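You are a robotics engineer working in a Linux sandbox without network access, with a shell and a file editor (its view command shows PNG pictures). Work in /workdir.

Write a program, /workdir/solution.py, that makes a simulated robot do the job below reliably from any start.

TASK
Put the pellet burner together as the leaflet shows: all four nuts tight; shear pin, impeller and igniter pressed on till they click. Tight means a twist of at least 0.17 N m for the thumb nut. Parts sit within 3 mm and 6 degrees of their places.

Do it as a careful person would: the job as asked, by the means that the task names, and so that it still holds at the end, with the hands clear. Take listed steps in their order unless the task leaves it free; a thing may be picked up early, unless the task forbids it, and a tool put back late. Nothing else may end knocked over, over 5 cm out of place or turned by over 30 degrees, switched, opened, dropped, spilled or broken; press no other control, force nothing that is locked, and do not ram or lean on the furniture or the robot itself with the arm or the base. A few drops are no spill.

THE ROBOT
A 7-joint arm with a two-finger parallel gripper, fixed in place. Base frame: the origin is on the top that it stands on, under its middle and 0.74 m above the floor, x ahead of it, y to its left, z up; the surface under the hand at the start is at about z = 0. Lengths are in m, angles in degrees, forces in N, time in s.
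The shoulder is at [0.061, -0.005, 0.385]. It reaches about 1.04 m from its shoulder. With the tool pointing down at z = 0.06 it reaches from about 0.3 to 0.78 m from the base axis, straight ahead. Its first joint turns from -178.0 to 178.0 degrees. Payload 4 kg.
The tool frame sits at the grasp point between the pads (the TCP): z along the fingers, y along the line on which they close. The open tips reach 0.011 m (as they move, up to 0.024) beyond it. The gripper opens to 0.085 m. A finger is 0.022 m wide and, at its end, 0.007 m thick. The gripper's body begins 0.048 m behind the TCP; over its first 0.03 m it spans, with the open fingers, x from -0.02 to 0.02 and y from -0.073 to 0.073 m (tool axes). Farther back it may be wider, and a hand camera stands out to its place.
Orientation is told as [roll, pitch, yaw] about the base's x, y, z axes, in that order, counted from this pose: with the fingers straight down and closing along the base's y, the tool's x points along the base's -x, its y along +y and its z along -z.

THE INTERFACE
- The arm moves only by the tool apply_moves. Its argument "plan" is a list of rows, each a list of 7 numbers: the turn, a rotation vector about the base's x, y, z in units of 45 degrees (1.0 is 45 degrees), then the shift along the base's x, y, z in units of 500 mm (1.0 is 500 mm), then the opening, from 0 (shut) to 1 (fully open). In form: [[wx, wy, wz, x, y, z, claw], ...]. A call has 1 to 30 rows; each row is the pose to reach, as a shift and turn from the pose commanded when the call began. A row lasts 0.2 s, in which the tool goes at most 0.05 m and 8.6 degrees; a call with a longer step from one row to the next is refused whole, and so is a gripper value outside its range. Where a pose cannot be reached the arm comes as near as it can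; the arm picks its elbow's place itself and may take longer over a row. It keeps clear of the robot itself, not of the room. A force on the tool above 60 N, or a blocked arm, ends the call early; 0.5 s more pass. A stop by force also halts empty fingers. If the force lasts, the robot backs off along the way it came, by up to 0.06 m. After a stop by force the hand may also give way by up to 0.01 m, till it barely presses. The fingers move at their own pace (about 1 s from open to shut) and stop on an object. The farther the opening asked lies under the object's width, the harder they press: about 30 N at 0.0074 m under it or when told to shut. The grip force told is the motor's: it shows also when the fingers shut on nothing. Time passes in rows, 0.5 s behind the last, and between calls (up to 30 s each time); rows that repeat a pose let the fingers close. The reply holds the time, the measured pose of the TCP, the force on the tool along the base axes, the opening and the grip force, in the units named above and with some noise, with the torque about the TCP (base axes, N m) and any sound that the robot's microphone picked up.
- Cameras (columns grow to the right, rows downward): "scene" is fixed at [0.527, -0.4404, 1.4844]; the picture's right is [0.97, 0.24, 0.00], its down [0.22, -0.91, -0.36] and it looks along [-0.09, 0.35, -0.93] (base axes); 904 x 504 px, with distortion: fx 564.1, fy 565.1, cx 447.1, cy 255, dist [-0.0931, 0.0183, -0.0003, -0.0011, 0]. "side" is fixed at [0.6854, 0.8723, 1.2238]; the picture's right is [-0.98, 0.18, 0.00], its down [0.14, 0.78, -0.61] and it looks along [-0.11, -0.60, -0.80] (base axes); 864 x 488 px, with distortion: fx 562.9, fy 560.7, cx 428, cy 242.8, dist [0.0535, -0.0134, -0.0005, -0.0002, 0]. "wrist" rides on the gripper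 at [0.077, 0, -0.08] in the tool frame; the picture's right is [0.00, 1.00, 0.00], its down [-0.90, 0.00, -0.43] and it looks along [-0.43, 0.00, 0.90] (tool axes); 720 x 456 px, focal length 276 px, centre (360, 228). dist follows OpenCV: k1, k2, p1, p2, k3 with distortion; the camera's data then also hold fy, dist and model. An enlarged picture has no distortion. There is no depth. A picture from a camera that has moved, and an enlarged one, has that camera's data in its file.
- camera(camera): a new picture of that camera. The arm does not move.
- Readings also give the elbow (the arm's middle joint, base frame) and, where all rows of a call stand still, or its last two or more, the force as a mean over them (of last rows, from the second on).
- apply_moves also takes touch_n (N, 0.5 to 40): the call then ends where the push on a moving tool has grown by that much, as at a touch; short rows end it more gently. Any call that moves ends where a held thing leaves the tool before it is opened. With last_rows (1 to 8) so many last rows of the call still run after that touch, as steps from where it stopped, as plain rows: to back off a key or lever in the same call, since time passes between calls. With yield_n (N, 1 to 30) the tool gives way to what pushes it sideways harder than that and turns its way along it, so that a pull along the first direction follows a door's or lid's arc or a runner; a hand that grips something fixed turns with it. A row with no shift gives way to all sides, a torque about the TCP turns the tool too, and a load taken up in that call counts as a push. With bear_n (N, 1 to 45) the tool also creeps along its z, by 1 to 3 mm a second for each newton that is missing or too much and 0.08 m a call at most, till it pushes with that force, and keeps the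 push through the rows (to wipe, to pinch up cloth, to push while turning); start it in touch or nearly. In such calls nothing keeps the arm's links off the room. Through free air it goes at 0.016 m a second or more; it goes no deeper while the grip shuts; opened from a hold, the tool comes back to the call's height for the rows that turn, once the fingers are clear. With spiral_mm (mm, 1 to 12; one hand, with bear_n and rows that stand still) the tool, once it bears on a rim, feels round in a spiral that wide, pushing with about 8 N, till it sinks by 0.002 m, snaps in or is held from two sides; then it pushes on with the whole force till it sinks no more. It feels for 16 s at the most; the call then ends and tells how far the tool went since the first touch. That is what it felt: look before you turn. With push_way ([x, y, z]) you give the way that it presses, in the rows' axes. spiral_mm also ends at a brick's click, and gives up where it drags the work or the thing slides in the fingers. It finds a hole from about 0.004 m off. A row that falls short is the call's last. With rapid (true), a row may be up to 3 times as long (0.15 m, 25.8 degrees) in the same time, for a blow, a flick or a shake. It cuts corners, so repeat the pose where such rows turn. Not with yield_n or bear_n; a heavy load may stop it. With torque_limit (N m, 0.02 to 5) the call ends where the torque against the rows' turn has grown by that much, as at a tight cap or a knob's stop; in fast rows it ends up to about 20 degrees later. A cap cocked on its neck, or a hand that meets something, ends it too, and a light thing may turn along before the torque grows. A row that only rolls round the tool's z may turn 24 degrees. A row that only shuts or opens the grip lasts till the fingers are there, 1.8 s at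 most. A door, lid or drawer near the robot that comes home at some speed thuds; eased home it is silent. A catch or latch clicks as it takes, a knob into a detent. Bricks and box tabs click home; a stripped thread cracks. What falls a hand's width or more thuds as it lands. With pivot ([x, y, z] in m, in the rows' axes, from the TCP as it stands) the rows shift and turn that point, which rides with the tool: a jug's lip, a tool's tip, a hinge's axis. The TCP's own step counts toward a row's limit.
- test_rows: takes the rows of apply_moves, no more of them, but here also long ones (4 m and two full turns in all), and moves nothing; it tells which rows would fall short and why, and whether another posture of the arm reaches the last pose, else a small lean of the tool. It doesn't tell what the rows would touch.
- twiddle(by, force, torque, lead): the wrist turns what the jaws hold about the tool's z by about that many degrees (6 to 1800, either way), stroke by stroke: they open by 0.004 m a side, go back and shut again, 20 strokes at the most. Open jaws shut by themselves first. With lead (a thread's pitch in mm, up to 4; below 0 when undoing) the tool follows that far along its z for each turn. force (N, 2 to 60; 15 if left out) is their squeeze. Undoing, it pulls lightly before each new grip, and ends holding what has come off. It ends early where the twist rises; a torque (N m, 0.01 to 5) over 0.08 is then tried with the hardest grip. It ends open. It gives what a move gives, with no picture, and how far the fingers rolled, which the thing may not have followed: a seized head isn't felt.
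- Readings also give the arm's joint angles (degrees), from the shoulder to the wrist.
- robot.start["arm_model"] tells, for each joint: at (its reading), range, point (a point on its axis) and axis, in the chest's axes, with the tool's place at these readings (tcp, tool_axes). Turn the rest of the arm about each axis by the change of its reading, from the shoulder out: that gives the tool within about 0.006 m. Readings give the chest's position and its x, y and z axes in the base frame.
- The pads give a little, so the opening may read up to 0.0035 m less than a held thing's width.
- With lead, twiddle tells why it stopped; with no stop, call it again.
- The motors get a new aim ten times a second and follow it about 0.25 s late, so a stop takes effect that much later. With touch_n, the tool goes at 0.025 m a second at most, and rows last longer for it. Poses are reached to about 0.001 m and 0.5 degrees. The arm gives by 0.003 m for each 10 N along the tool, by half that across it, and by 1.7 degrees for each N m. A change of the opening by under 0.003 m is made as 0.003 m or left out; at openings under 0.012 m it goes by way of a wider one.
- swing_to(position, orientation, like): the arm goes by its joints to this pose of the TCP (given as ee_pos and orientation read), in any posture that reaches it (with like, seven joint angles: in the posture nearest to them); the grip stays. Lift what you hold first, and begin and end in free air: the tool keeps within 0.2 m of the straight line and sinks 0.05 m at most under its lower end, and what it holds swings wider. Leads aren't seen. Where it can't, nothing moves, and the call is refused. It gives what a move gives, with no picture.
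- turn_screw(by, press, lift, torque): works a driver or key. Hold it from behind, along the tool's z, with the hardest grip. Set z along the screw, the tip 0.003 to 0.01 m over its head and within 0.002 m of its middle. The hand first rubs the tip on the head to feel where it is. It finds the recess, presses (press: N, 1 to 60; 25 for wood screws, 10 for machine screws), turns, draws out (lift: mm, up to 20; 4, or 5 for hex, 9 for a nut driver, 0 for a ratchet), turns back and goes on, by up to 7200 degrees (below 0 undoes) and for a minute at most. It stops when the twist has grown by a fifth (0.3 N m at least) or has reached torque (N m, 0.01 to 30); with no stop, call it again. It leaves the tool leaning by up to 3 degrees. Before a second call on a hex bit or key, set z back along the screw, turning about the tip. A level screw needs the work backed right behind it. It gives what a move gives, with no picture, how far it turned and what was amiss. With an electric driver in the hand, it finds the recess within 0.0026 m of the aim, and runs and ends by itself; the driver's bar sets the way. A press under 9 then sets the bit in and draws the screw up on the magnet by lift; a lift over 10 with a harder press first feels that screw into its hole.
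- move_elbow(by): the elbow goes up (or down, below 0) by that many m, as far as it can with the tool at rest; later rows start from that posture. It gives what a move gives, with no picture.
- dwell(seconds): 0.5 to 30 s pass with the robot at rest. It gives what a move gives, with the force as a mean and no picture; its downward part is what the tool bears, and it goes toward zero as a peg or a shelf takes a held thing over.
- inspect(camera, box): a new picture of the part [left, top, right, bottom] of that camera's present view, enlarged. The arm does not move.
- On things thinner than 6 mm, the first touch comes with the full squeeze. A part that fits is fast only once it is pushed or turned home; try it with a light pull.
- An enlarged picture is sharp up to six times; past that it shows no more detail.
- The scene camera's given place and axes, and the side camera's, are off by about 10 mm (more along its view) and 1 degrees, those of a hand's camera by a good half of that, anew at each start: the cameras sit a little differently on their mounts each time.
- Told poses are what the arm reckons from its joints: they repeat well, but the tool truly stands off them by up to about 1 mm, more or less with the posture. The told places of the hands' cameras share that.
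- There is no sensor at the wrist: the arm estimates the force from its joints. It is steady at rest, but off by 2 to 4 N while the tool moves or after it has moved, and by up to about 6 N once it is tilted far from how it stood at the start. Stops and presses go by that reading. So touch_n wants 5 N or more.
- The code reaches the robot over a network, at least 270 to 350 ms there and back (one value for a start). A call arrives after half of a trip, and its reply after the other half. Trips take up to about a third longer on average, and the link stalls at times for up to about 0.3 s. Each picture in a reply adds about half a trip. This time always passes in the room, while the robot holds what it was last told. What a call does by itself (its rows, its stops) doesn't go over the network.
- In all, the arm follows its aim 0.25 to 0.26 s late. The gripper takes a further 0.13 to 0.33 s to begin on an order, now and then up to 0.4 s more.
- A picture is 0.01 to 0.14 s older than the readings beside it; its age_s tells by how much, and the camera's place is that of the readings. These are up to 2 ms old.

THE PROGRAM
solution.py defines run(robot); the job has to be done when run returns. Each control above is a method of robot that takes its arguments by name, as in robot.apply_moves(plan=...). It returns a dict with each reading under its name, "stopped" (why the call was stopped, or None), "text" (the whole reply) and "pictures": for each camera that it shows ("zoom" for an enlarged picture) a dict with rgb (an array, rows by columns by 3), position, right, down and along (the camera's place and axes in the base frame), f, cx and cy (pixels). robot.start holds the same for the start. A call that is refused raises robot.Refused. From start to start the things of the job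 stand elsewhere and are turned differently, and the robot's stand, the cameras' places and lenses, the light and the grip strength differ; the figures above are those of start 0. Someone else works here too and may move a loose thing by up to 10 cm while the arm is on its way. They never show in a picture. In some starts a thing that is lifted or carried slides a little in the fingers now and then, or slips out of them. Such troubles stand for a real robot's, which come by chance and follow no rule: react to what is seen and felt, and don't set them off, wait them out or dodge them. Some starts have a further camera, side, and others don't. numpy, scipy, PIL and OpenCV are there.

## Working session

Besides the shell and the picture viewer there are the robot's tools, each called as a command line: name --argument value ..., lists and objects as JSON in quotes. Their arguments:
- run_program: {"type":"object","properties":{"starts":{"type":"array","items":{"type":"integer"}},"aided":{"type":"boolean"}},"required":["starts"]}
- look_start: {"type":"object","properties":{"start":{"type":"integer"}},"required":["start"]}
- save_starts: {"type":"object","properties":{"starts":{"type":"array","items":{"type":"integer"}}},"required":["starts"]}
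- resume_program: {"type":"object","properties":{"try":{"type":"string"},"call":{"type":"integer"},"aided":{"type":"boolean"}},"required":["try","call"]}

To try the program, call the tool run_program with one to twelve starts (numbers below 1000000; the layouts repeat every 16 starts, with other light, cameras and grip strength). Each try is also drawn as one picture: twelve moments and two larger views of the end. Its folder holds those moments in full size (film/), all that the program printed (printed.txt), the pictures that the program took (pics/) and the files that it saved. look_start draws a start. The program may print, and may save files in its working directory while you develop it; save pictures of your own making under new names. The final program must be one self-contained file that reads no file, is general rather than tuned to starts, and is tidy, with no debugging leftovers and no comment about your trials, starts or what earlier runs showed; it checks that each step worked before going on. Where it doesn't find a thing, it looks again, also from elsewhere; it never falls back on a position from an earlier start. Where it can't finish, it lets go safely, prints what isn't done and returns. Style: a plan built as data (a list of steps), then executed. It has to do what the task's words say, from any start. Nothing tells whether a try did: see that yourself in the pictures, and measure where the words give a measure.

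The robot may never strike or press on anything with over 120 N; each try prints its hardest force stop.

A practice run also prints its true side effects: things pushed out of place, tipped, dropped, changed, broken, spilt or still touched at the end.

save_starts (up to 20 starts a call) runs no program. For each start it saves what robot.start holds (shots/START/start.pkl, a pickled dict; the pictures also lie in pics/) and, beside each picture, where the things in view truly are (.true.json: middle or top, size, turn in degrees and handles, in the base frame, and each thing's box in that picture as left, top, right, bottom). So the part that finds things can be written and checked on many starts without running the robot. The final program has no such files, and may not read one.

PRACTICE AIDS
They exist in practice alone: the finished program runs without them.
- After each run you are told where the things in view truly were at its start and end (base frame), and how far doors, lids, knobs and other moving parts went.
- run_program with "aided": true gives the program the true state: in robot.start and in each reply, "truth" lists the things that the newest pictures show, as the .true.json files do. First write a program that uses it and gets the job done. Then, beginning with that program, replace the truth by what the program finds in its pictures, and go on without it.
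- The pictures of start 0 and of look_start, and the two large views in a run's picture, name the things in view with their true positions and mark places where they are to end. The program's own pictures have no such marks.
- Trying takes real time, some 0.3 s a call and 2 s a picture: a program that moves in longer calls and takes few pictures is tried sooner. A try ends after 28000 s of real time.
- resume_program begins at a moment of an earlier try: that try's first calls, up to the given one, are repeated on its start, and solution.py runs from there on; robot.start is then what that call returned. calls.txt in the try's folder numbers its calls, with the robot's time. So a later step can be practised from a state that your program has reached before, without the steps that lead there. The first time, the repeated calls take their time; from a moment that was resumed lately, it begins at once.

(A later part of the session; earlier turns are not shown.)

```bash
cd /workdir && ls -la src dev && wc -l src/*.py && cat src/a_head.py src/b_shapes.py
```

```text
dev:
total 1472
drwxr-xr-x 2 agent agent    4096 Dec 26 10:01 .
drwxr-xr-x 9 agent agent    4096 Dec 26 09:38 ..
-rw-r--r-- 1 agent agent    1907 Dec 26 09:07 base.py
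-rwxr-xr-x 1 agent agent     363 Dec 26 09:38 build.sh
-rw-r--r-- 1 agent agent    5306 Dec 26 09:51 cal.pkl
-rw-r--r-- 1 agent agent    1053 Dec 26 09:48 cal.py
-rw-r--r-- 1 agent agent     820 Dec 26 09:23 ch1.pkl
-rw-r--r-- 1 agent agent    1312 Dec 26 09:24 ch1.py
-rw-r--r-- 1 agent agent    2896 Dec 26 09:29 ch2.pkl
-rw-r--r-- 1 agent agent    1147 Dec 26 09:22 ch2.py
-rw-r--r-- 1 agent agent    2896 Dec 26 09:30 ch3.pkl
-rw-r--r-- 1 agent agent     474 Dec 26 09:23 ch3.py
-rw-r--r-- 1 agent agent 1372098 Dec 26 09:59 det.pkl
-rw-r--r-- 1 agent agent    1157 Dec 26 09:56 det.py
-rw-r--r-- 1 agent agent    1170 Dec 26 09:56 det2.py
-rw-r--r-- 1 agent agent     971 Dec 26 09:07 geo.py
-rw-r--r-- 1 agent agent    1739 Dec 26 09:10 kin.py
-rw-r--r-- 1 agent agent    2082 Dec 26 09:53 lib.py
-rw-r--r-- 1 agent agent     691 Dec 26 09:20 mont.py
-rw-r--r-- 1 agent agent    1766 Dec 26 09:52 obst.py
-rw-r--r-- 1 agent agent    1093 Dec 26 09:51 ortho.py
-rw-r--r-- 1 agent agent    6501 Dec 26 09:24 parts.pkl
-rw-r--r-- 1 agent agent    4042 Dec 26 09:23 parts1.py
-rw-r--r-- 1 agent agent     392 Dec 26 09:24 parts2.py
-rw-r--r-- 1 agent agent    3677 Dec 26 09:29 parts3.py
-rw-r--r-- 1 agent agent     891 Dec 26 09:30 parts4.py
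-rw-r--r-- 1 agent agent    1042 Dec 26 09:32 parts5.py
-rw-r--r-- 1 agent agent    4663 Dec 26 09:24 shapefit.py
-rw-r--r-- 1 agent agent     663 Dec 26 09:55 t.py
-rw-r--r-- 1 agent agent    1549 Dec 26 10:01 z_small.py
-rw-r--r-- 1 agent agent    2745 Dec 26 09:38 z_survey.py

src:
total 76
drwxr-xr-x 2 agent agent  4096 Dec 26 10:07 .
drwxr-xr-x 9 agent agent  4096 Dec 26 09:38 ..
-rw-r--r-- 1 agent agent  1872 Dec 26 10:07 a_head.py
-rw-r--r-- 1 agent agent  4790 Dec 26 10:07 b_shapes.py
-rw-r--r-- 1 agent agent  8184 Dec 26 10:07 c_parts.py
-rw-r--r-- 1 agent agent  2816 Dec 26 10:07 c_z.py
-rw-r--r-- 1 agent agent 13357 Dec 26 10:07 d_vision.py
-rw-r--r-- 1 agent agent  3923 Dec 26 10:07 d_w_search.py
-rw-r--r-- 1 agent agent  8907 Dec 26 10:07 e_arm.py
-rw-r--r-- 1 agent agent  8409 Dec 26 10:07 f_bench.py
   75 src/a_head.py
  107 src/b_shapes.py
  174 src/c_parts.py
   56 src/c_z.py
  257 src/d_vision.py
   73 src/d_w_search.py
  177 src/e_arm.py
  193 src/f_bench.py
 1112 total
"""Assembles the pellet burner as its leaflet shows.

Every part is found by fitting an edge model to wrist-camera pictures, picked up, measured again in the
fingers, lined up with its seat and set down by touch.  Lengths are in m (models in mm), angles in degrees.
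"""
import functools
import itertools
from dataclasses import dataclass, field

import cv2
import numpy as np
from scipy.optimize import least_squares
from scipy.spatial.transform import Rotation

MM = 0.001
UP = np.array([0.0, 0.0, 1.0])


# ---------------------------------------------------------------- poses

def unit(v):
    v = np.asarray(v, float)
    return v / np.maximum(np.linalg.norm(v, axis=-1, keepdims=True), 1e-12)


def turn(vector):
    """Rotation matrix of a rotation vector in degrees."""
    return cv2.Rodrigues(np.radians(np.asarray(vector, float)))[0]


def turn_of(matrix):
    """Rotation vector in degrees of a rotation matrix (or of a pose)."""
    return Rotation.from_matrix(matrix[:3, :3]).as_rotvec(degrees=True)


def pose(place=(0, 0, 0), rotation=None, yaw=0.0):
    T = np.eye(4)
    T[:3, :3] = turn([0, 0, yaw]) if rotation is None else rotation
    T[:3, 3] = place
    return T


def inverse(T):
    return pose(-T[:3, :3].T @ T[:3, 3], T[:3, :3].T)


def apply(T, points):
    return np.asarray(points, float) @ T[:3, :3].T + T[:3, 3]


def shifted(T, by):
    return pose(T[:3, 3] + by, T[:3, :3])


def yaw_of(T):
    return np.degrees(np.arctan2(T[1, 0], T[0, 0]))


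def tilt_of(T):
    return np.degrees(np.arccos(np.clip(T[2, 2], -1, 1)))


def wrap(angle, period=360.0):
    return (angle + period / 2) % period - period / 2


def heading(angle):
    return np.array([np.cos(np.radians(angle)), np.sin(np.radians(angle)), 0.0])


def apart(A, B):
    """Distance between the origins of two poses."""
    return float(np.linalg.norm(A[:3, 3] - B[:3, 3]))


# ---------------------------------------------------------------- edge models

@dataclass
class Piece:
    """A convex solid (or, without planes, a line drawn on one).  An edge row holds both ends, the normals of
    both faces, and whether it shows only as an outline."""
    edges: np.ndarray
    planes: np.ndarray = None
    corners: np.ndarray = None
    colour: str = None

    def moved(self, T):
        R, t, e = T[:3, :3], T[:3, 3], self.edges
        edges = np.hstack([apply(T, e[:, 0:3]), apply(T, e[:, 3:6]), e[:, 6:9] @ R.T, e[:, 9:12] @ R.T, e[:, 12:]])
        if self.planes is None:
            return Piece(edges)
        normals = self.planes[:, :3] @ R.T
        return Piece(edges, np.c_[normals, self.planes[:, 3] + normals @ t], apply(T, self.corners), self.colour)


def circle(r, x=0.0, y=0.0, n=24):
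    a = np.arange(n) * 2 * np.pi / n
    return np.c_[x + r * np.cos(a), y + r * np.sin(a)]


def rect(x0, x1, y0, y1):
    return np.array([[x0, y0], [x1, y0], [x1, y1], [x0, y1]], float)


def square(half, x=0.0):
    return rect(x - half, x + half, -half, half)


def loft(foot, z0, top, z1, colour=None, show='fst'):
    """The solid between two outlines; show names the edges to use: foot, sides, top."""
    n = len(foot)
    low, high = np.c_[foot, np.full(n, z0)] * MM, np.c_[top, np.full(n, z1)] * MM
    side = unit(np.cross(np.roll(low, -1, 0) - low, high - low))
    up, flag = np.tile(UP, (n, 1)), np.zeros((n, 1))
    rows = {'f': np.hstack([low, np.roll(low, -1, 0), side, -up, flag]),
            't': np.hstack([high, np.roll(high, -1, 0), side, up, flag]),
            's': np.hstack([low, high, side, np.roll(side, 1, 0), flag + (n > 4)])}
    planes = np.vstack([np.c_[side, (side * low).sum(1)], [0, 0, 1, z1 * MM], [0, 0, -1, -z0 * MM]])
    return Piece(np.vstack([rows[k] for k in show] or [np.zeros((0, 13))]), planes, np.vstack([low, high]), colour)


def box(x0, x1, y0, y1, z0, z1, colour=None, show='fst'):
    return loft(rect(x0, x1, y0, y1), z0, rect(x0, x1, y0, y1), z1, colour, show)


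def cylinder(r, z0, z1, x=0.0, y=0.0, colour=None, show='fst', n=24, top=None):
    return loft(circle(r, x, y, n), z0, circle(top or r, x, y, n), z1, colour, show)


def line(outline, z, facing=1.0):
    """A closed outline on a level face, such as the rim of a hole."""
    p = np.c_[outline, np.full(len(outline), z)] * MM
    up = np.tile(UP * facing, (len(p), 1))
    return Piece(np.hstack([p, np.roll(p, -1, 0), up, up, np.zeros((len(p), 1))]))


def dotted(starts, ends, gap):
    """Points at most gap apart along line segments."""
    counts = np.ceil(np.linalg.norm(ends - starts, axis=1) / gap).astype(int) + 1
    return np.vstack([np.linspace(a, b, n) for a, b, n in zip(starts, ends, counts)])


class Model:
    def __init__(self, pieces):
        self.pieces = pieces
        self.edges = np.vstack([p.edges for p in pieces])
        self.solids = [p for p in pieces if p.planes is not None]
        self.corners = np.vstack([p.corners for p in self.solids])
        self.low, self.high = self.corners.min(0), self.corners.max(0)
        self.middle = (self.low + self.high) / 2
        self.radius = np.linalg.norm(self.corners - self.middle, axis=1).max()
        self.planes = np.vstack([p.planes for p in self.solids])
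        self.first = np.cumsum([0] + [len(p.planes) for p in self.solids[:-1]])

    def wire(self):
        """Points along all edges."""
        lines = [self.edges[:, :6]]
        for low, high in (np.split(solid.corners, 2) for solid in self.solids):
            lines += [np.hstack(pair) for pair in ((low, high), (low, np.roll(low, 1, 0)), (high, np.roll(high, 1, 0)))]
        lines = np.vstack(lines)
        return np.unique(dotted(lines[:, :3], lines[:, 3:], max(3 * MM, self.radius / 70)).round(4), axis=0)

    def entry(self, eye, points, grow=0.0):
        """For each ray from eye and each solid: the share of the way to its point at which it enters, or inf."""
        normals = self.planes[:, :3]
        rate = (points - eye) @ normals.T
        rate[np.abs(rate) < 1e-12] = 1e-12
        share = (self.planes[:, 3] + grow - normals @ eye) / rate
        enter = np.maximum.reduceat(np.where(rate < 0, share, -np.inf), self.first, axis=1)
        leave = np.minimum.reduceat(np.where(rate > 0, share, np.inf), self.first, axis=1)
        return np.where((enter < leave) & (leave > 0), enter, np.inf)

    def hides(self, eye, points, grow=-0.25 * MM):
        return self.entry(eye, points, grow).min(1) < 1

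    def distance(self, points):
        """Roughly how far points lie outside the model; below 0 inside."""
        over = points @ self.planes[:, :3].T - self.planes[:, 3]
        return np.maximum.reduceat(over, self.first, axis=1).min(1)
```

```bash
cd /workdir && cat src/c_parts.py src/c_z.py
```

```text
# ---------------------------------------------------------------- the burner's parts (mm, origin under the middle)

DECK = 60.0      # height of the chassis' top, which is the origin of the chassis
AXIS = -17.5     # the auger's line on the chassis
FAN_AT, POT_AT, IGNITER_AT = (-20.0, 60.8), (112.3, AXIS), (158.7, 27.7)
FAN_STUDS = [(FAN_AT[0] + d, FAN_AT[1] + d) for d in (-24.6, 24.6)]
POT_STUDS = [(POT_AT[0], AXIS + d) for d in (62.4, -62.4)]
LYING = pose(rotation=turn([0, 90, 0]))


def stud(r, height, x, y, foot=0.0):
    neck = height - 0.6 * r
    return [cylinder(r, foot, neck, x, y, show='s', n=12), cylinder(r, neck, height, x, y, show='t', n=12, top=0.65 * r)]


def corner_holes(z):
    return [line(circle(3.5, x, y, 12), z) for x in (-24.6, 24.6) for y in (-24.6, 24.6)]


def chassis_model():
    pieces = [box(-180.3, 180.3, -97.9, 97.9, -DECK, 0, show='t'), line(circle(20.3, *FAN_AT, 20), 0),
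              line(circle(32.7, *POT_AT, 20), 0), line(circle(5.8, *IGNITER_AT, 20), 0),
              box(-52.1, 76.2, AXIS - 16.6, AXIS + 16.6, 0, 4.7, show='t'),
              box(-72.2, -55.3, AXIS - 17.1, AXIS + 17.1, 0, 7, show='t')]
    for side, fan, pot in zip((-1, 1), FAN_STUDS, POT_STUDS):
        def span(a, b):
            return sorted((AXIS + side * a, AXIS + side * b))
        pieces += stud(4, 16.1, -145.6, AXIS + side * 36.1) + stud(2.5, 46, *fan) + stud(2.5, 17.2, *pot)
        pieces += [box(-52.1, 76.2, *span(16.6, 20.6), 0, 17.4, show='s'),
                   loft(rect(-52.1, 76.2, *span(16.6, 20.6)), 17.4, rect(-52.1, 76.2, *span(16.6, 18.7)), 21.2,
                        show='t'),
                   box(-54.9, -51.4, *span(21, 26.5), 0, 8, show=''), box(75.4, 78.9, *span(21, 26.5), 0, 8, show='')]
        pieces += [box(x - 12, x + 12, *sorted((side * 97.9, side * 121)), -DECK, 7 - DECK, show='') for x in (-130, 130)]
    return Model(pieces)


def fan_model():
    return Model([box(-30, 30, -30, 30, 0, 25, 'dark'), line(circle(26.9, n=32), 25),
                  cylinder(9.8, 24, 25.2, colour='blue', show='t')] + corner_holes(25))


def guard_model():
    rings = [line(circle(r), 6.8) for r in (21.4, 18.8, 14.4, 11.7)]
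    return Model([box(-30, 30, -30, 30, 0, 6.8, 'blue', 'fs'), line(square(30), 8)] + rings + corner_holes(8))


def pot_model():
    return Model([cylinder(27.9, 0, 5, show='f', n=32, top=31.1), cylinder(31.1, 5, 59.3, 0, 0, 'dark', 'st', 32),
                  line(circle(28, n=32), 59.3), box(-12, 12, -74.2, 74.2, 42.7, 45.7, 'dark', 't')]
                 + [line(circle(3.6, 0, y, 12), 45.7) for y in (-62.3, 62.3)])


def nut_model():
    return Model([cylinder(6.6, 0, 11.8, colour='yellow', show='fs'), cylinder(12.6, 11.8, 23, colour='yellow', n=12),
                  line(circle(2.8, n=12), 23)])


def bearing_model():
    return Model([box(-5.9, 5.9, -15, 15, 0, 12, 'white'), box(-5.9, 5.9, -15, -6.9, 12, 27.6, 'white', 'st'),
                  box(-5.9, 5.9, 6.9, 15, 12, 27.6, 'white', 'st')])


def motor_model():
    return Model([box(-21.7, 21.7, -46, 46, 0, 4, 'grey', 't'), box(-21.4, 21.4, -24.7, 24.7, 4, 37.8, 'grey', 'st'),
                  box(-19.5, 19.5, -8, 22, 37.8, 58, 'grey', 'st'), box(-12.9, 12.9, -23.7, -8, 40, 54.7, 'orange', 't'),
                  cylinder(8, 58, 62.3, 0, 6, 'yellow'), *stud(2.5, 74, 0, 6, 62.3),
                  box(21.4, 56, -8.6, 8.6, 4, 11.3, 'grey', 'st'), box(21.4, 56, -8.6, -6.7, 11.3, 23.2, show='st'),
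                  box(21.4, 56, 6.7, 8.6, 11.3, 23.2, show='st'), line(circle(3.5, 43, 0, 12), 11.3),
                  line(circle(5, 0, -36.1, 12), 4), line(circle(5, 0, 36.1, 12), 4)])


def auger_model():
    """Its origin is the middle of the pin hole; it lies along x."""
    pieces = [box(-11.8, 15.4, -6, 6, -5.9, 5.9, 'grey'), cylinder(5.9, 15.4, 174.6, 0, 0, 'grey', 'st').moved(LYING),
              line(circle(3.4, n=12), 5.9), line(circle(3.4, n=12), -5.9, -1)]
    turns = np.linspace(0, 5, 101)
    out = np.c_[0 * turns, np.cos(2 * np.pi * turns), np.sin(2 * np.pi * turns)]
    for start in (51.9, 54.0):
        rim = (13.9 * out + np.outer(start + 24 * turns, [1, 0, 0])) * MM
        pieces.append(Piece(np.hstack([rim[:-1], rim[1:], out[:-1], out[1:], np.zeros((100, 1))])))
    return Model(pieces)


def impeller_model():
    blade = box(7, 26.2, -7.05, 7.05, -0.9, 0.9, 'white').moved(pose([0, 0, 4.8 * MM], turn([29.7, 0, 0])))
    return Model([cylinder(8, 0, 21.2, colour='white', show='st')] + [blade.moved(pose(yaw=60 * k)) for k in range(6)])


def pin_model():
    return Model([cylinder(2.6, 0, 18, show='fs', n=12), cylinder(8.85, 18, 30.5, colour='red')])


def igniter_model():
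    return Model([cylinder(4.5, 0, 48, show='fs', n=12), cylinder(8.6, 48, 72.5, colour='white', show='fs'),
                  cylinder(8.6, 72.5, 76.4, colour='white', top=5.1)])


def cover_model():
    return Model([box(-62.1, 62.1, -24.4, 24.4, 36.4, 39.3, 'red', 't'), box(-62.1, 62.1, -24.4, -21.5, 0, 39.2, 'red', 'fs'),
                  box(-62.1, 62.1, 21.5, 24.4, 0, 39.2, 'red', 'fs'), box(-50.1, -18.3, -15.9, 15.9, 39.3, 46.8, show='st'),
                  line(square(13.2, -34.2), 46.8)])


def spreader_model():
    return Model([cylinder(26.2, 0, 8.5, show='fs'), cylinder(31.2, 8.5, 11.6), cylinder(27.4, 31.8, 42.1, colour='steel', n=32),
                  cylinder(27, 42.1, 46, colour='steel', show='', top=8), cylinder(20, 11.6, 31.8, show='')])


def funnel_model():
    return Model([loft(square(10.8), 0, square(12.2), 9, show='f'), loft(square(14.2), 9, square(26), 32, show=''),
                  box(-26.1, 26.1, -26.1, 26.1, 32, 46.1, 'grey', 'ft'), line(square(24), 46.1)])


def block_model():
    return Model([box(-39.9, 39.9, -20.1, 20.1, 0, 56, 'wood')])


def rest_model():
    """The low wooden rest of the auger."""
    return Model([box(-85.5, 85.5, -22.5, 22.5, 0, 6, 'wood', 't'), box(-78.5, -56.5, -22.5, 22.5, 6, 14, 'wood', 't')])


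def mug_model():
    return Model([cylinder(38.5, 0, 94, colour='yellow'), line(circle(35), 94)])


def leaflet_model():
    sheet = box(-210, 210, 0, 299, -2, 0, show='t').moved(pose([0, 0, 6 * MM], turn([60, 0, 0])))
    return Model([sheet, box(-210, 210, 0, 190, 0, 6, show=''), box(-210, 210, 140, 190, 6, 235, show='')])


def base_model():
    """The robot's own foot, plate, column and mast."""
    return Model([cylinder(122, 0, 69), box(-127, 122, -131, 217, 69, 103), cylinder(55, 103, 430, 60, 0, n=12),
                  cylinder(52, 103, 120, -55, 168, n=12), cylinder(38, 120, 900, -55, 168, n=12)])


def room_model():
    """The table that the chassis is screwed to, and the wall behind it."""
    return Model([box(-650, 650, -425, 450, -DECK - 300, -DECK), box(-1200, 1200, 450, 900, -DECK, 1500)])


def at_mm(x, y, z):
    return pose(np.array([x, y, z]) * MM)


IN_STAND = {'igniter': at_mm(-20, 0, 8), 'pin': at_mm(20, 0, 38)}
CHASSIS, LEAFLET, BASE, ROOM = chassis_model(), leaflet_model(), base_model(), room_model()
MUG_HANDLE = Model([cylinder(72, 15, 85, n=12)])


def hand_boxes(opening):
    """Boxes (x0, x1, y0, y1, z0, z1; mm in the tool frame) round the hand and wrist at this opening (m)."""
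    half, tip = opening / MM / 2, tip_reach(opening) / MM
    knuckle = 57 + 0.39 * half
    finger = [(-11, 11, half, half + 7.5, tip - 20, tip), (-11, 11, half, half + 13, tip - 38, tip - 20),
              (-14, 14, half + 3, half + 24, tip - 48, tip - 38), (-20, 20, half + 2, half + 31, tip - 62, tip - 48),
              (-20, 20, 0, knuckle, -95, min(tip - 62, -48))]
    mirrored = [(x0, x1, -y1, -y0, z0, z1) for x0, x1, y0, y1, z0, z1 in finger]
    body = [(-40, 40, -42, 42, -142, -68), (-47, 47, -47, 47, -355, -142), (30, 108, -24, 24, -122, -68),
            (-64, -30, -28, 28, -135, -68), (30, 88, -52, 52, -180, -135)]
    return np.array(finger + mirrored + body)


def tip_reach(opening):
    """How far the finger tips stand beyond the tool point at this opening."""
    return (np.sqrt(57.15 ** 2 - (opening / MM / 2 - 4.9) ** 2) - 32.4) * MM


@functools.cache
def finger_model(opening):
    return Model([box(*b, show='') for b in hand_boxes(opening)[[0, 1, 2, 3, 5, 6, 7, 8]]])


# ---------------------------------------------------------------- kinds of things and how to hold them

ANY_WAY, SQUARE, ALONG_X, ALONG_Y = tuple(range(0, 360, 15)), (0, 90, 180, 270), (0, 180), (90, 270)


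@dataclass
class Grip:
    """Pads that close to width along one of the headings, on centre, their tips depth below it (mm, part's frame)."""
    width: float
    centre: tuple
    depth: float
    headings: tuple
    cost: float = 0.0
    rolls: tuple = (0,)


@dataclass(eq=False)
class Kind:
    name: str
    model: Model
    colour: str
    period: float          # the turn after which it looks and fits the same; 0 if it is round
    usual: float           # how well a clear picture of it matches
    grips: tuple = ()
    count: int = 1
    lift: float = 0.0      # height of its origin when it lies on the table, in mm


KINDS = {kind.name: kind for kind in (
    Kind('fan', fan_model(), 'dark', 90, 0.66, (Grip(60, (0, 0, 16), 8, SQUARE),)),
    Kind('pot', pot_model(), 'dark', 180, 0.74, (Grip(62.2, (0, 0, 54.5), 6.5, ANY_WAY),)),
    Kind('guard', guard_model(), 'blue', 90, 0.75, (Grip(60, (0, 0, 5), 3, SQUARE),)),
    Kind('nut', nut_model(), 'yellow', 0, 0.8, (Grip(24.7, (0, 0, 17.4), 8, ANY_WAY),), count=4),
    Kind('bearing', bearing_model(), 'white', 180, 0.7,
         (Grip(11.8, (0, 0, 17), 7.5, ALONG_X, 0.3), Grip(30, (0, 0, 19), 8.5, ALONG_Y))),
    Kind('motor', motor_model(), 'grey', 360, 0.66,
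         (Grip(49.4, (0, 0, 29), 10, ALONG_Y), Grip(42.8, (0, 0, 32), 6.5, ALONG_X, 0.5))),
    Kind('auger', auger_model(), 'steel', 360, 0.48,
         (Grip(27.6, (89, 0, 0), 3, ALONG_Y, rolls=(0, 15, -15)), Grip(27.6, (113, 0, 0), 3, ALONG_Y, 1, (0, 15, -15)),
          Grip(11.8, (38, 0, 0), 4, ALONG_Y, 2, tuple(range(-45, 46, 5)))), lift=17),
    Kind('impeller', impeller_model(), 'white', 60, 0.68, (Grip(16, (0, 0, 16.5), 5.8, ANY_WAY),)),
    Kind('pin', pin_model(), 'red', 0, 0.7, (Grip(17.7, (0, 0, 25), 5.3, ANY_WAY),), count=0),
    Kind('igniter', igniter_model(), 'white', 0, 0.7, (Grip(17.2, (0, 0, 62), 9, ANY_WAY),), count=0),
    Kind('cover', cover_model(), 'red', 360, 0.88,
         tuple(Grip(48.8, (x, 0, 30), 10, ALONG_Y, abs(x) / 30) for x in (0, 15, -15, 30))),
    Kind('spreader', spreader_model(), 'steel', 0, 0.72, (Grip(54.8, (0, 0, 37), 8, ANY_WAY),)),
    Kind('funnel', funnel_model(), 'grey', 90, 0.8, (Grip(52.2, (0, 0, 39), 8, SQUARE),)),
    Kind('stand', block_model(), 'wood', 360, 0.8),
    Kind('rest', rest_model(), 'wood', 360, 0.6),
    Kind('mug', mug_model(), 'yellow', 0, 0.7))}


def filled_stand(names):
    """The wooden stand as it looks with these parts in it."""
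    heads = [piece.moved(IN_STAND[name]) for name in names for piece in KINDS[name].model.pieces[1:]]
    return Model(KINDS['stand'].model.pieces + heads)
```

```bash
cd /workdir && cat src/d_vision.py src/d_w_search.py
```

```text
# ---------------------------------------------------------------- pictures and fitting

WRIST_CAMERA = pose([0.077, 0, -0.07935], np.array([[0, -0.90275, -0.43016], [1, 0, 0], [0, -0.43016, 0.90275]]))
WRIST_F, WRIST_SIZE = 276.1, np.array([720.0, 456.0])


class Camera:
    """The wrist camera, whose true place is its told place moved by mount."""

    def __init__(self, told, mount, opening, f=WRIST_F, centre=WRIST_SIZE / 2, size=WRIST_SIZE):
        self.told, self.tool = told, told @ inverse(WRIST_CAMERA)
        self.f, self.centre, self.size = f, centre, size
        self.fingers = (finger_model(round(opening, 3)), self.tool)
        self.set_mount(mount)

    def set_mount(self, mount):
        self.camera = self.told @ mount
        self.eye = self.camera[:3, 3]

    def local(self, points):
        return (points - self.eye) @ self.camera[:3, :3]

    def project(self, points):
        q = self.local(points)
        return q[..., :2] / np.maximum(q[..., 2:], 1e-3) * self.f + self.centre

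    def pixel(self, point):
        """The size of a pixel at this point."""
        return max(self.local(point)[2], 0.02) / self.f

    def inside(self, uv, margin=2):
        return np.all((uv > margin) & (uv < self.size - margin), axis=-1)

    def on_level(self, uv, z):
        rays = np.c_[(uv - self.centre) / self.f, np.ones(len(uv))] @ self.camera[:3, :3].T
        return self.eye + rays * ((z - self.eye[2]) / np.minimum(rays[:, 2:], -1e-3))

    def sees(self, points, others=()):
        """Which points lie in the picture and behind neither the fingers nor the other (model, pose) pairs."""
        seen = self.inside(self.project(points))
        for (model, T), grow in [(self.fingers, 1 * MM)] + [(other, -0.25 * MM) for other in others]:
            back = inverse(T)
            eye, local = apply(back, self.eye), apply(back, points)
            ways = unit(local - eye)
            near = seen & (np.linalg.norm(np.cross(ways, model.middle - eye), axis=1) < model.radius + 2 * MM)
            if near.any():
                seen[near] = ~model.hides(eye, local[near], grow)
        return seen


class View(Camera):
    """A wrist picture."""

    def __init__(self, picture, mount, opening):
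        axes = np.stack([picture['right'], picture['down'], picture['along']], 1)
        self.rgb = np.asarray(picture['rgb'])
        super().__init__(pose(picture['position'], Rotation.from_matrix(axes).as_matrix()), mount, opening, picture['f'],
                         np.array([picture['cx'], picture['cy']]), np.array(self.rgb.shape[1::-1]))
        self.log = cv2.GaussianBlur(np.log(self.rgb.astype(np.float32) + 20), (0, 0), 0.7)
        self.slopes = [cv2.Sobel(self.log, cv2.CV_32F, k, 1 - k, scale=0.125) for k in (1, 0)]
        self.grain = float(np.median(np.linalg.norm(self.slopes[0][::3, ::3], axis=2))) + 0.002
        self.fields = {}

    def covered(self, things, margin=2):
        """A mask of the pixels that the (model, pose) pairs cover."""
        mask = np.zeros(self.rgb.shape[:2], np.uint8)
        for model, T in things:
            for solid in model.solids:
                corners = apply(T, solid.corners)
                if self.local(corners)[:, 2].max() > 0.02:
                    uv = np.clip(self.project(corners), -20000, 20000)
                    cv2.fillConvexPoly(mask, cv2.convexHull(np.int32(uv)), 1)
        return cv2.dilate(mask, np.ones((2 * margin + 1,) * 2, np.uint8)) > 0

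    def field(self, blur):
        """Edge direction at each pixel as a doubled-angle vector whose length tells how clear the edge is."""
        blur = round(max(blur, 0.6), 1)
        if blur not in self.fields:
            gx, gy = self.slopes
            xx, yy, xy = (gx * gx).sum(2), (gy * gy).sum(2), (gx * gy).sum(2)
            power = xx + yy
            clear = 1 / (power + (3 * self.grain) ** 2)
            spread = cv2.GaussianBlur(np.dstack([(xx - yy) * clear, 2 * xy * clear, power * clear]), (0, 0), blur)
            self.fields[blur] = spread[..., :2] / (0.6 * spread[..., 2:] + 0.4) * ~self.covered([self.fingers])[..., None]
        return self.fields[blur]


def sample(image, u, v):
    return cv2.remap(image, np.float32(u - 0.5), np.float32(v - 0.5), cv2.INTER_LINEAR)


def outline(model, T, view, gap, others=None):
    """Points (in the model's frame) every gap along the edges that the view shows, and the edges' normals in the
    picture.  With others None, only the model itself may hide them."""
    eye, e = apply(inverse(T), view.eye), model.edges
    first, second = (((eye - e[:, :3]) * e[:, k:k + 3]).sum(1) > 0 for k in (6, 9))
    e = e[np.where(e[:, 12] > 0, first != second, first | second)]
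    along = e[:, 3:6] - e[:, :3]
    length = np.linalg.norm(np.cross(along, unit(eye - e[:, :3])), axis=1) + 1e-9
    ends = np.cumsum(length)
    marks = np.arange(gap / 2, ends[-1], gap)
    index = np.searchsorted(ends, marks)
    points = e[index, 3:6] - along[index] * ((ends[index] - marks) / length[index])[:, None]
    keep = ~model.hides(eye, points)
    if others is not None:
        keep &= view.sees(apply(T, points), others)
    points, along = points[keep], unit(along[index][keep])
    way = unit(view.project(apply(T, points + 1e-4 * along)) - view.project(apply(T, points)))
    return points, np.c_[-way[:, 1], way[:, 0]]


def doubled(normals):
    return np.c_[normals[:, 0] ** 2 - normals[:, 1] ** 2, 2 * normals[:, 0] * normals[:, 1]]


def scan(model, T, shifts, view, blur, gap, others=None):
    """How well the model's edges match the picture at pose T moved by each of the shifts (1 is perfect)."""
    points, normals = outline(model, T, view, gap, others)
    if len(points) < 5:
        return np.zeros(len(shifts))
    q = np.float32(view.local(apply(T, points)))
    directions = view.field(blur / view.pixel(apply(T, model.middle)))
    wanted, scores = np.float32(doubled(normals) - doubled(normals).mean(0)).ravel(), []
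    for part in np.array_split(np.float32(shifts @ view.camera[:3, :3]), len(shifts) // 20000 + 1):
        scale = view.f / np.maximum(q[:, 2] + part[:, 2:], 1e-3)
        u, v = ((q[:, k] + part[:, k:k + 1]) * scale + view.centre[k] for k in (0, 1))
        scores.append(sample(directions, u, v).reshape(len(part), -1) @ wanted / len(points))
    return np.concatenate(scores)


def grid(*spans, step):
    """All points within plus or minus the spans."""
    axes = [np.arange(-int(span / step), int(span / step) + 1) * step for span in spans]
    return np.stack(np.meshgrid(*axes, indexing='ij'), -1).reshape(-1, len(spans))


def find_edges(view, uv, normals, reach):
    """Offset along each normal to the likeliest edge within reach pixels, and how clear that edge is."""
    steps = np.arange(-np.ceil(reach) - 1, np.ceil(reach) + 1.1, 0.5)
    across = np.c_[normals[:, 1], -normals[:, 0]]
    spots = uv[:, None] + normals[:, None] * steps[:, None]
    profile = sum(sample(view.log, *np.moveaxis(spots + k * across[:, None], 2, 0)) for k in (-1.5, 0, 1.5)) / 3
    slope = np.linalg.norm(profile[:, 2:] - profile[:, :-2], axis=2)
    before, here, after, steps = slope[:, :-2], slope[:, 1:-1], slope[:, 2:], steps[2:-2]
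    merit = np.where((here >= before) & (here > after), np.sqrt(here) * np.exp(-1.4 * (steps / reach) ** 2), 0)
    best = (np.arange(len(uv)), merit.argmax(1))
    bend = np.minimum(before[best] - 2 * here[best] + after[best], -1e-9)
    clear = np.clip((here[best] - 1.5 * view.grain) / (8 * view.grain), 0, 1) * (merit[best] > 0)
    return steps[best[1]] + np.clip(0.25 * (before[best] - after[best]) / bend, -0.5, 0.5), clear


def edge_misses(model, T, view, reach, others):
    """Edge points, the normals of their planes of sight, how far beside them the picture's edges lie, weights."""
    pixel = view.pixel(apply(T, model.middle))
    gap = max(3 * pixel, model.radius / 60)
    points, normals = outline(model, T, view, gap, others)
    if len(points) == 0:
        return np.zeros((0, 3)), np.zeros((0, 3)), np.zeros(0), np.zeros(0)
    points = apply(T, points)
    uv, depth = view.project(points), view.local(points)[:, 2]
    offset, clear = find_edges(view, uv, normals, max(reach / pixel, 1.8))
    lateral = np.c_[normals, -((uv - view.centre) / view.f * normals).sum(1)] @ view.camera[:3, :3].T
    noise = 0.15 * MM + 0.2 * depth / view.f
    return points, lateral, offset * depth / view.f, clear * gap / (5 * MM) / noise ** 2


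def robust_solve(J, miss, weight, scale, stiffness, strain):
    """Least squares that disregards misses well beyond scale, with a spring on each unknown."""
    step = np.zeros(J.shape[1])
    for soft in (4, 2, 1, 1, 1):
        w = weight / (1 + ((miss - J @ step) / (soft * scale)) ** 2) ** 2
        step = np.linalg.solve(J.T @ (J * w[:, None]) + np.diag(stiffness), J.T @ (w * miss) - stiffness * strain)
    return step


def spread(x, y, z, roll, pitch, yaw):
    """How far a fit may stray from its first guess: mm along and degrees about three axes."""
    return np.r_[np.array([x, y, z]) * MM, np.radians([roll, pitch, yaw])]


def refine(model, T, views, stray, reaches, others=(), axes=np.eye(3), guess=None, pivot=None):
    """Moves pose T until the model's edges lie on those of the views; stray tells how far from guess, in axes."""
    guess = T if guess is None else guess
    pivot = model.middle if pivot is None else pivot
    for reach in reaches:
        found = [edge_misses(model, T, view, reach * MM, others) for view in views]
        points, lateral, miss, weight = (np.concatenate(column) for column in zip(*found))
        centre = apply(T, pivot)
        J = np.hstack([lateral @ axes, np.cross(points - centre, lateral) @ axes])
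        strain = np.r_[(centre - apply(guess, pivot)) @ axes, np.radians(turn_of(T @ inverse(guess))) @ axes]
        scale = max(0.4 * reach * MM, 0.7 * min(view.pixel(centre) for view in views))
        step = robust_solve(J, miss, weight, scale, 1 / stray ** 2, strain)
        T = pose(centre + axes @ step[:3], turn(np.degrees(axes @ step[3:]))) @ shifted(T, -centre)
    return T


def match(model, T, views, others=()):
    """The share of the model's visible edges that the views bear out, and the share of them that is visible."""
    hits, seen, whole = 0.0, 0, 0
    for view in views:
        pixel = view.pixel(apply(T, model.middle))
        gap = max(2 * pixel, model.radius / 60)
        points, normals = outline(model, T, view, gap)
        shown = view.sees(apply(T, points), others)
        whole += len(points)
        if shown.any():
            uv, normals = view.project(apply(T, points[shown])), normals[shown]
            slack = max(0.35 * MM / pixel, 0.9)
            offset, clear = find_edges(view, uv, normals, 2.5 * slack)
            uv = uv + normals * offset[:, None]
            facing = (unit(sample(view.field(0.8), uv[:, :1], uv[:, 1:])[:, 0]) * doubled(normals)).sum(1)
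            hits += (np.minimum(2 * clear, 1) * (facing > 0.75) * np.exp(-0.5 * (offset / slack) ** 2)).sum()
            seen += shown.sum()
    return hits / max(seen, 1), seen / max(whole, 1)


def fit_chassis(view, guess, reach):
    """The chassis' pose in one view whose camera may be off, within about reach of the guess."""
    shifts = grid(reach, reach, reach, step=reach / 7)
    best = shifts[scan(CHASSIS, guess, shifts, view, reach / 10, 8 * MM, ()).argmax()]
    return refine(CHASSIS, shifted(guess, best), [view], spread(10, 10, 10, 1.5, 1.5, 2), (6, 5, 4, 3, 2, 1.5, 1, 1))


def find_chassis(view):
    """The likeliest pose of the chassis in a view from high above, and how well it matches."""
    below = view.on_level(view.centre[None], DECK * MM)[0]
    shifts = grid(0.6, 0.6, 0, step=0.01)
    shifts = shifts[view.inside(view.project(below + shifts), 20)]
    trials = []
    for yaw in range(0, 360, 3):
        scores = scan(CHASSIS, pose(below, yaw=yaw), shifts, view, 5 * MM, 22 * MM)
        trials.append((scores.max(), pose(below + shifts[scores.argmax()], yaw=yaw)))
    trials.sort(key=lambda trial: -trial[0])
    places = [T @ pose(yaw=half) for _, T in trials[:12] for half in (0, 180)]
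    fits = [refine(CHASSIS, T, [view], spread(20, 20, 15, 0.7, 0.7, 5), (14, 10, 7, 5, 3, 3)) for T in places]
    return max(((T, np.prod(np.power(match(CHASSIS, T, [view]), [1, 0.3]))) for T in fits), key=lambda fit: fit[1])


def calibrate(views, fits):
    """The level chassis' pose and the camera's offset from its told place that explain the chassis' fits best."""
    marks = grid(0.16, 0.08, 0, step=0.04)
    shown = [view.inside(view.project(apply(T, marks))) for view, T in zip(views, fits)]
    seen = [view.local(apply(T, marks[keep])) for view, T, keep in zip(views, fits, shown)]

    def unpack(x):
        return pose([x[0], x[1], DECK * MM], yaw=x[2]), pose(x[3:6], turn(x[6:9]))

    def misses(x):
        chassis, mount = unpack(x)
        rows = [x[3:6] / 0.02, x[6:9] / 2]
        for view, keep, q in zip(views, shown, seen):
            p = apply(inverse(view.told @ mount) @ chassis, marks[keep])
            rows.append(((p[:, :2] / p[:, 2:] - q[:, :2] / q[:, 2:]) / 0.004).ravel())
        return np.concatenate(rows)

    return unpack(least_squares(misses, np.r_[fits[0][:2, 3], yaw_of(fits[0]), np.zeros(6)], x_scale='jac',
                                loss='soft_l1', f_scale=0.5).x)
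# ---------------------------------------------------------------- finding things on the table

HUES = {'table': (0, 0), 'grey': (-0.145, 0.13), 'yellow': (0, -0.46), 'red': (0.8, 0.06), 'blue': (-0.57, 0.53),
        'wood': (0.12, -0.16)}


def colour_masks(view, table):
    """A mask for each colour name; table holds points that show the bare table for the most part."""
    smooth = cv2.GaussianBlur(np.log(view.rgb.astype(np.float32) + 12), (0, 0), 1.5)
    uv = view.project(table)
    smooth -= np.median(sample(smooth, uv[:, :1], uv[:, 1:])[:, 0], 0)
    light, hue = smooth[..., 1], smooth[..., ::2] - smooth[..., 1:2]
    nearest = np.argmin([np.linalg.norm(hue - np.float32(value), axis=2) for value in HUES.values()], 0)
    masks = {name: nearest == k for k, name in enumerate(HUES)}
    masks['grey'] |= masks['table'] & (np.abs(light) > 0.9)
    masks['dark'], masks['white'] = masks['grey'] & (light < -0.3), masks['grey'] & (light > 0.1)
    masks['steel'] = masks['grey'] & (light > -0.8)
    masks['orange'] = masks['red'] | masks['yellow'] | masks['wood']
    return masks


def mask_at(mask, uv):
    column, row = np.clip(uv, 0, np.array(mask.shape[::-1]) - 1).astype(int).T
    return mask[row, column]


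def colour_match(model, T, view, masks, others):
    """The share of the model's coloured faces that has the right colour in the view."""
    eye = apply(inverse(T), view.eye)
    points = model.low + (model.high - model.low) * np.random.default_rng(0).random((400, 3))
    entry = model.entry(eye, points)
    shown = np.isfinite(entry.min(1)) & view.sees(apply(T, points), others)
    colours = np.array([solid.colour or '' for solid in model.solids])[entry.argmin(1)][shown]
    uv = view.project(apply(T, points[shown]))
    right = sum(mask_at(masks[colour], uv[colours == colour]).sum() for colour in set(colours) - {''})
    return right / max((colours != '').sum(), 1)


def search(kind, model, rest, view, masks, spots, others):
    """Likely poses, with their scores, of a part that lies like rest with its middle over one of the spots."""
    middle = apply(rest, model.middle)
    grown = cv2.morphologyEx(np.uint8(masks[kind.colour]), cv2.MORPH_OPEN, np.ones((3, 3), np.uint8))
    grown = cv2.dilate(grown, np.ones((7, 7), np.uint8)) > 0
    spots = spots[mask_at(grown, view.project(spots + middle[2] * UP))]
    cells = np.unique(np.floor(spots[:, :2] / 0.08), axis=0, return_inverse=True)[1]
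    yaws = np.arange(0, max(kind.period, 1), min(15, 0.42 / model.radius))
    trials = []
    for cell in set(cells):
        here = spots[cells == cell]
        centre, best = here.mean(0), []
        for yaw in yaws:
            T = pose(centre, yaw=yaw) @ shifted(rest, -middle * [1, 1, 0])
            scores = scan(model, T, here - centre, view, 1.6 * MM, model.radius / 10)
            best.append((scores.max(), shifted(T, here[scores.argmax()] - centre)))
        trials += sorted(best, key=lambda trial: -trial[0])[:3]
    found = []
    for _, T in sorted(trials, key=lambda trial: -trial[0])[:6 + 3 * kind.count]:
        T = refine(model, T, [view], spread(5, 5, 1, 0.5, 0.5, 8), (4, 3, 2, 2), others)
        hit, seen = match(model, T, [view], others)
        found.append((hit / kind.usual * min(1, seen / 0.75) * colour_match(model, T, view, masks, others) ** 0.5, T))
    return found


def find_leaflet(chassis, views):
    """It stands behind the fan's side of the chassis and faces it."""
    shifts = grid(0.25, 0.07, 0, step=0.005) @ chassis[:3, :3].T
    trials = []
    for yaw in range(-12, 13, 2):
        T = chassis @ pose([0, 0.24, -DECK * MM], yaw=yaw)
        scores = sum(scan(LEAFLET, T, shifts, view, 3 * MM, 8 * MM) for view in views)
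        trials.append((scores.max(), shifted(T, shifts[scores.argmax()])))
    T = max(trials, key=lambda trial: trial[0])[1]
    return refine(LEAFLET, T, views, spread(10, 10, 0.1, 0.01, 0.01, 3), (8, 6, 4, 3))
```

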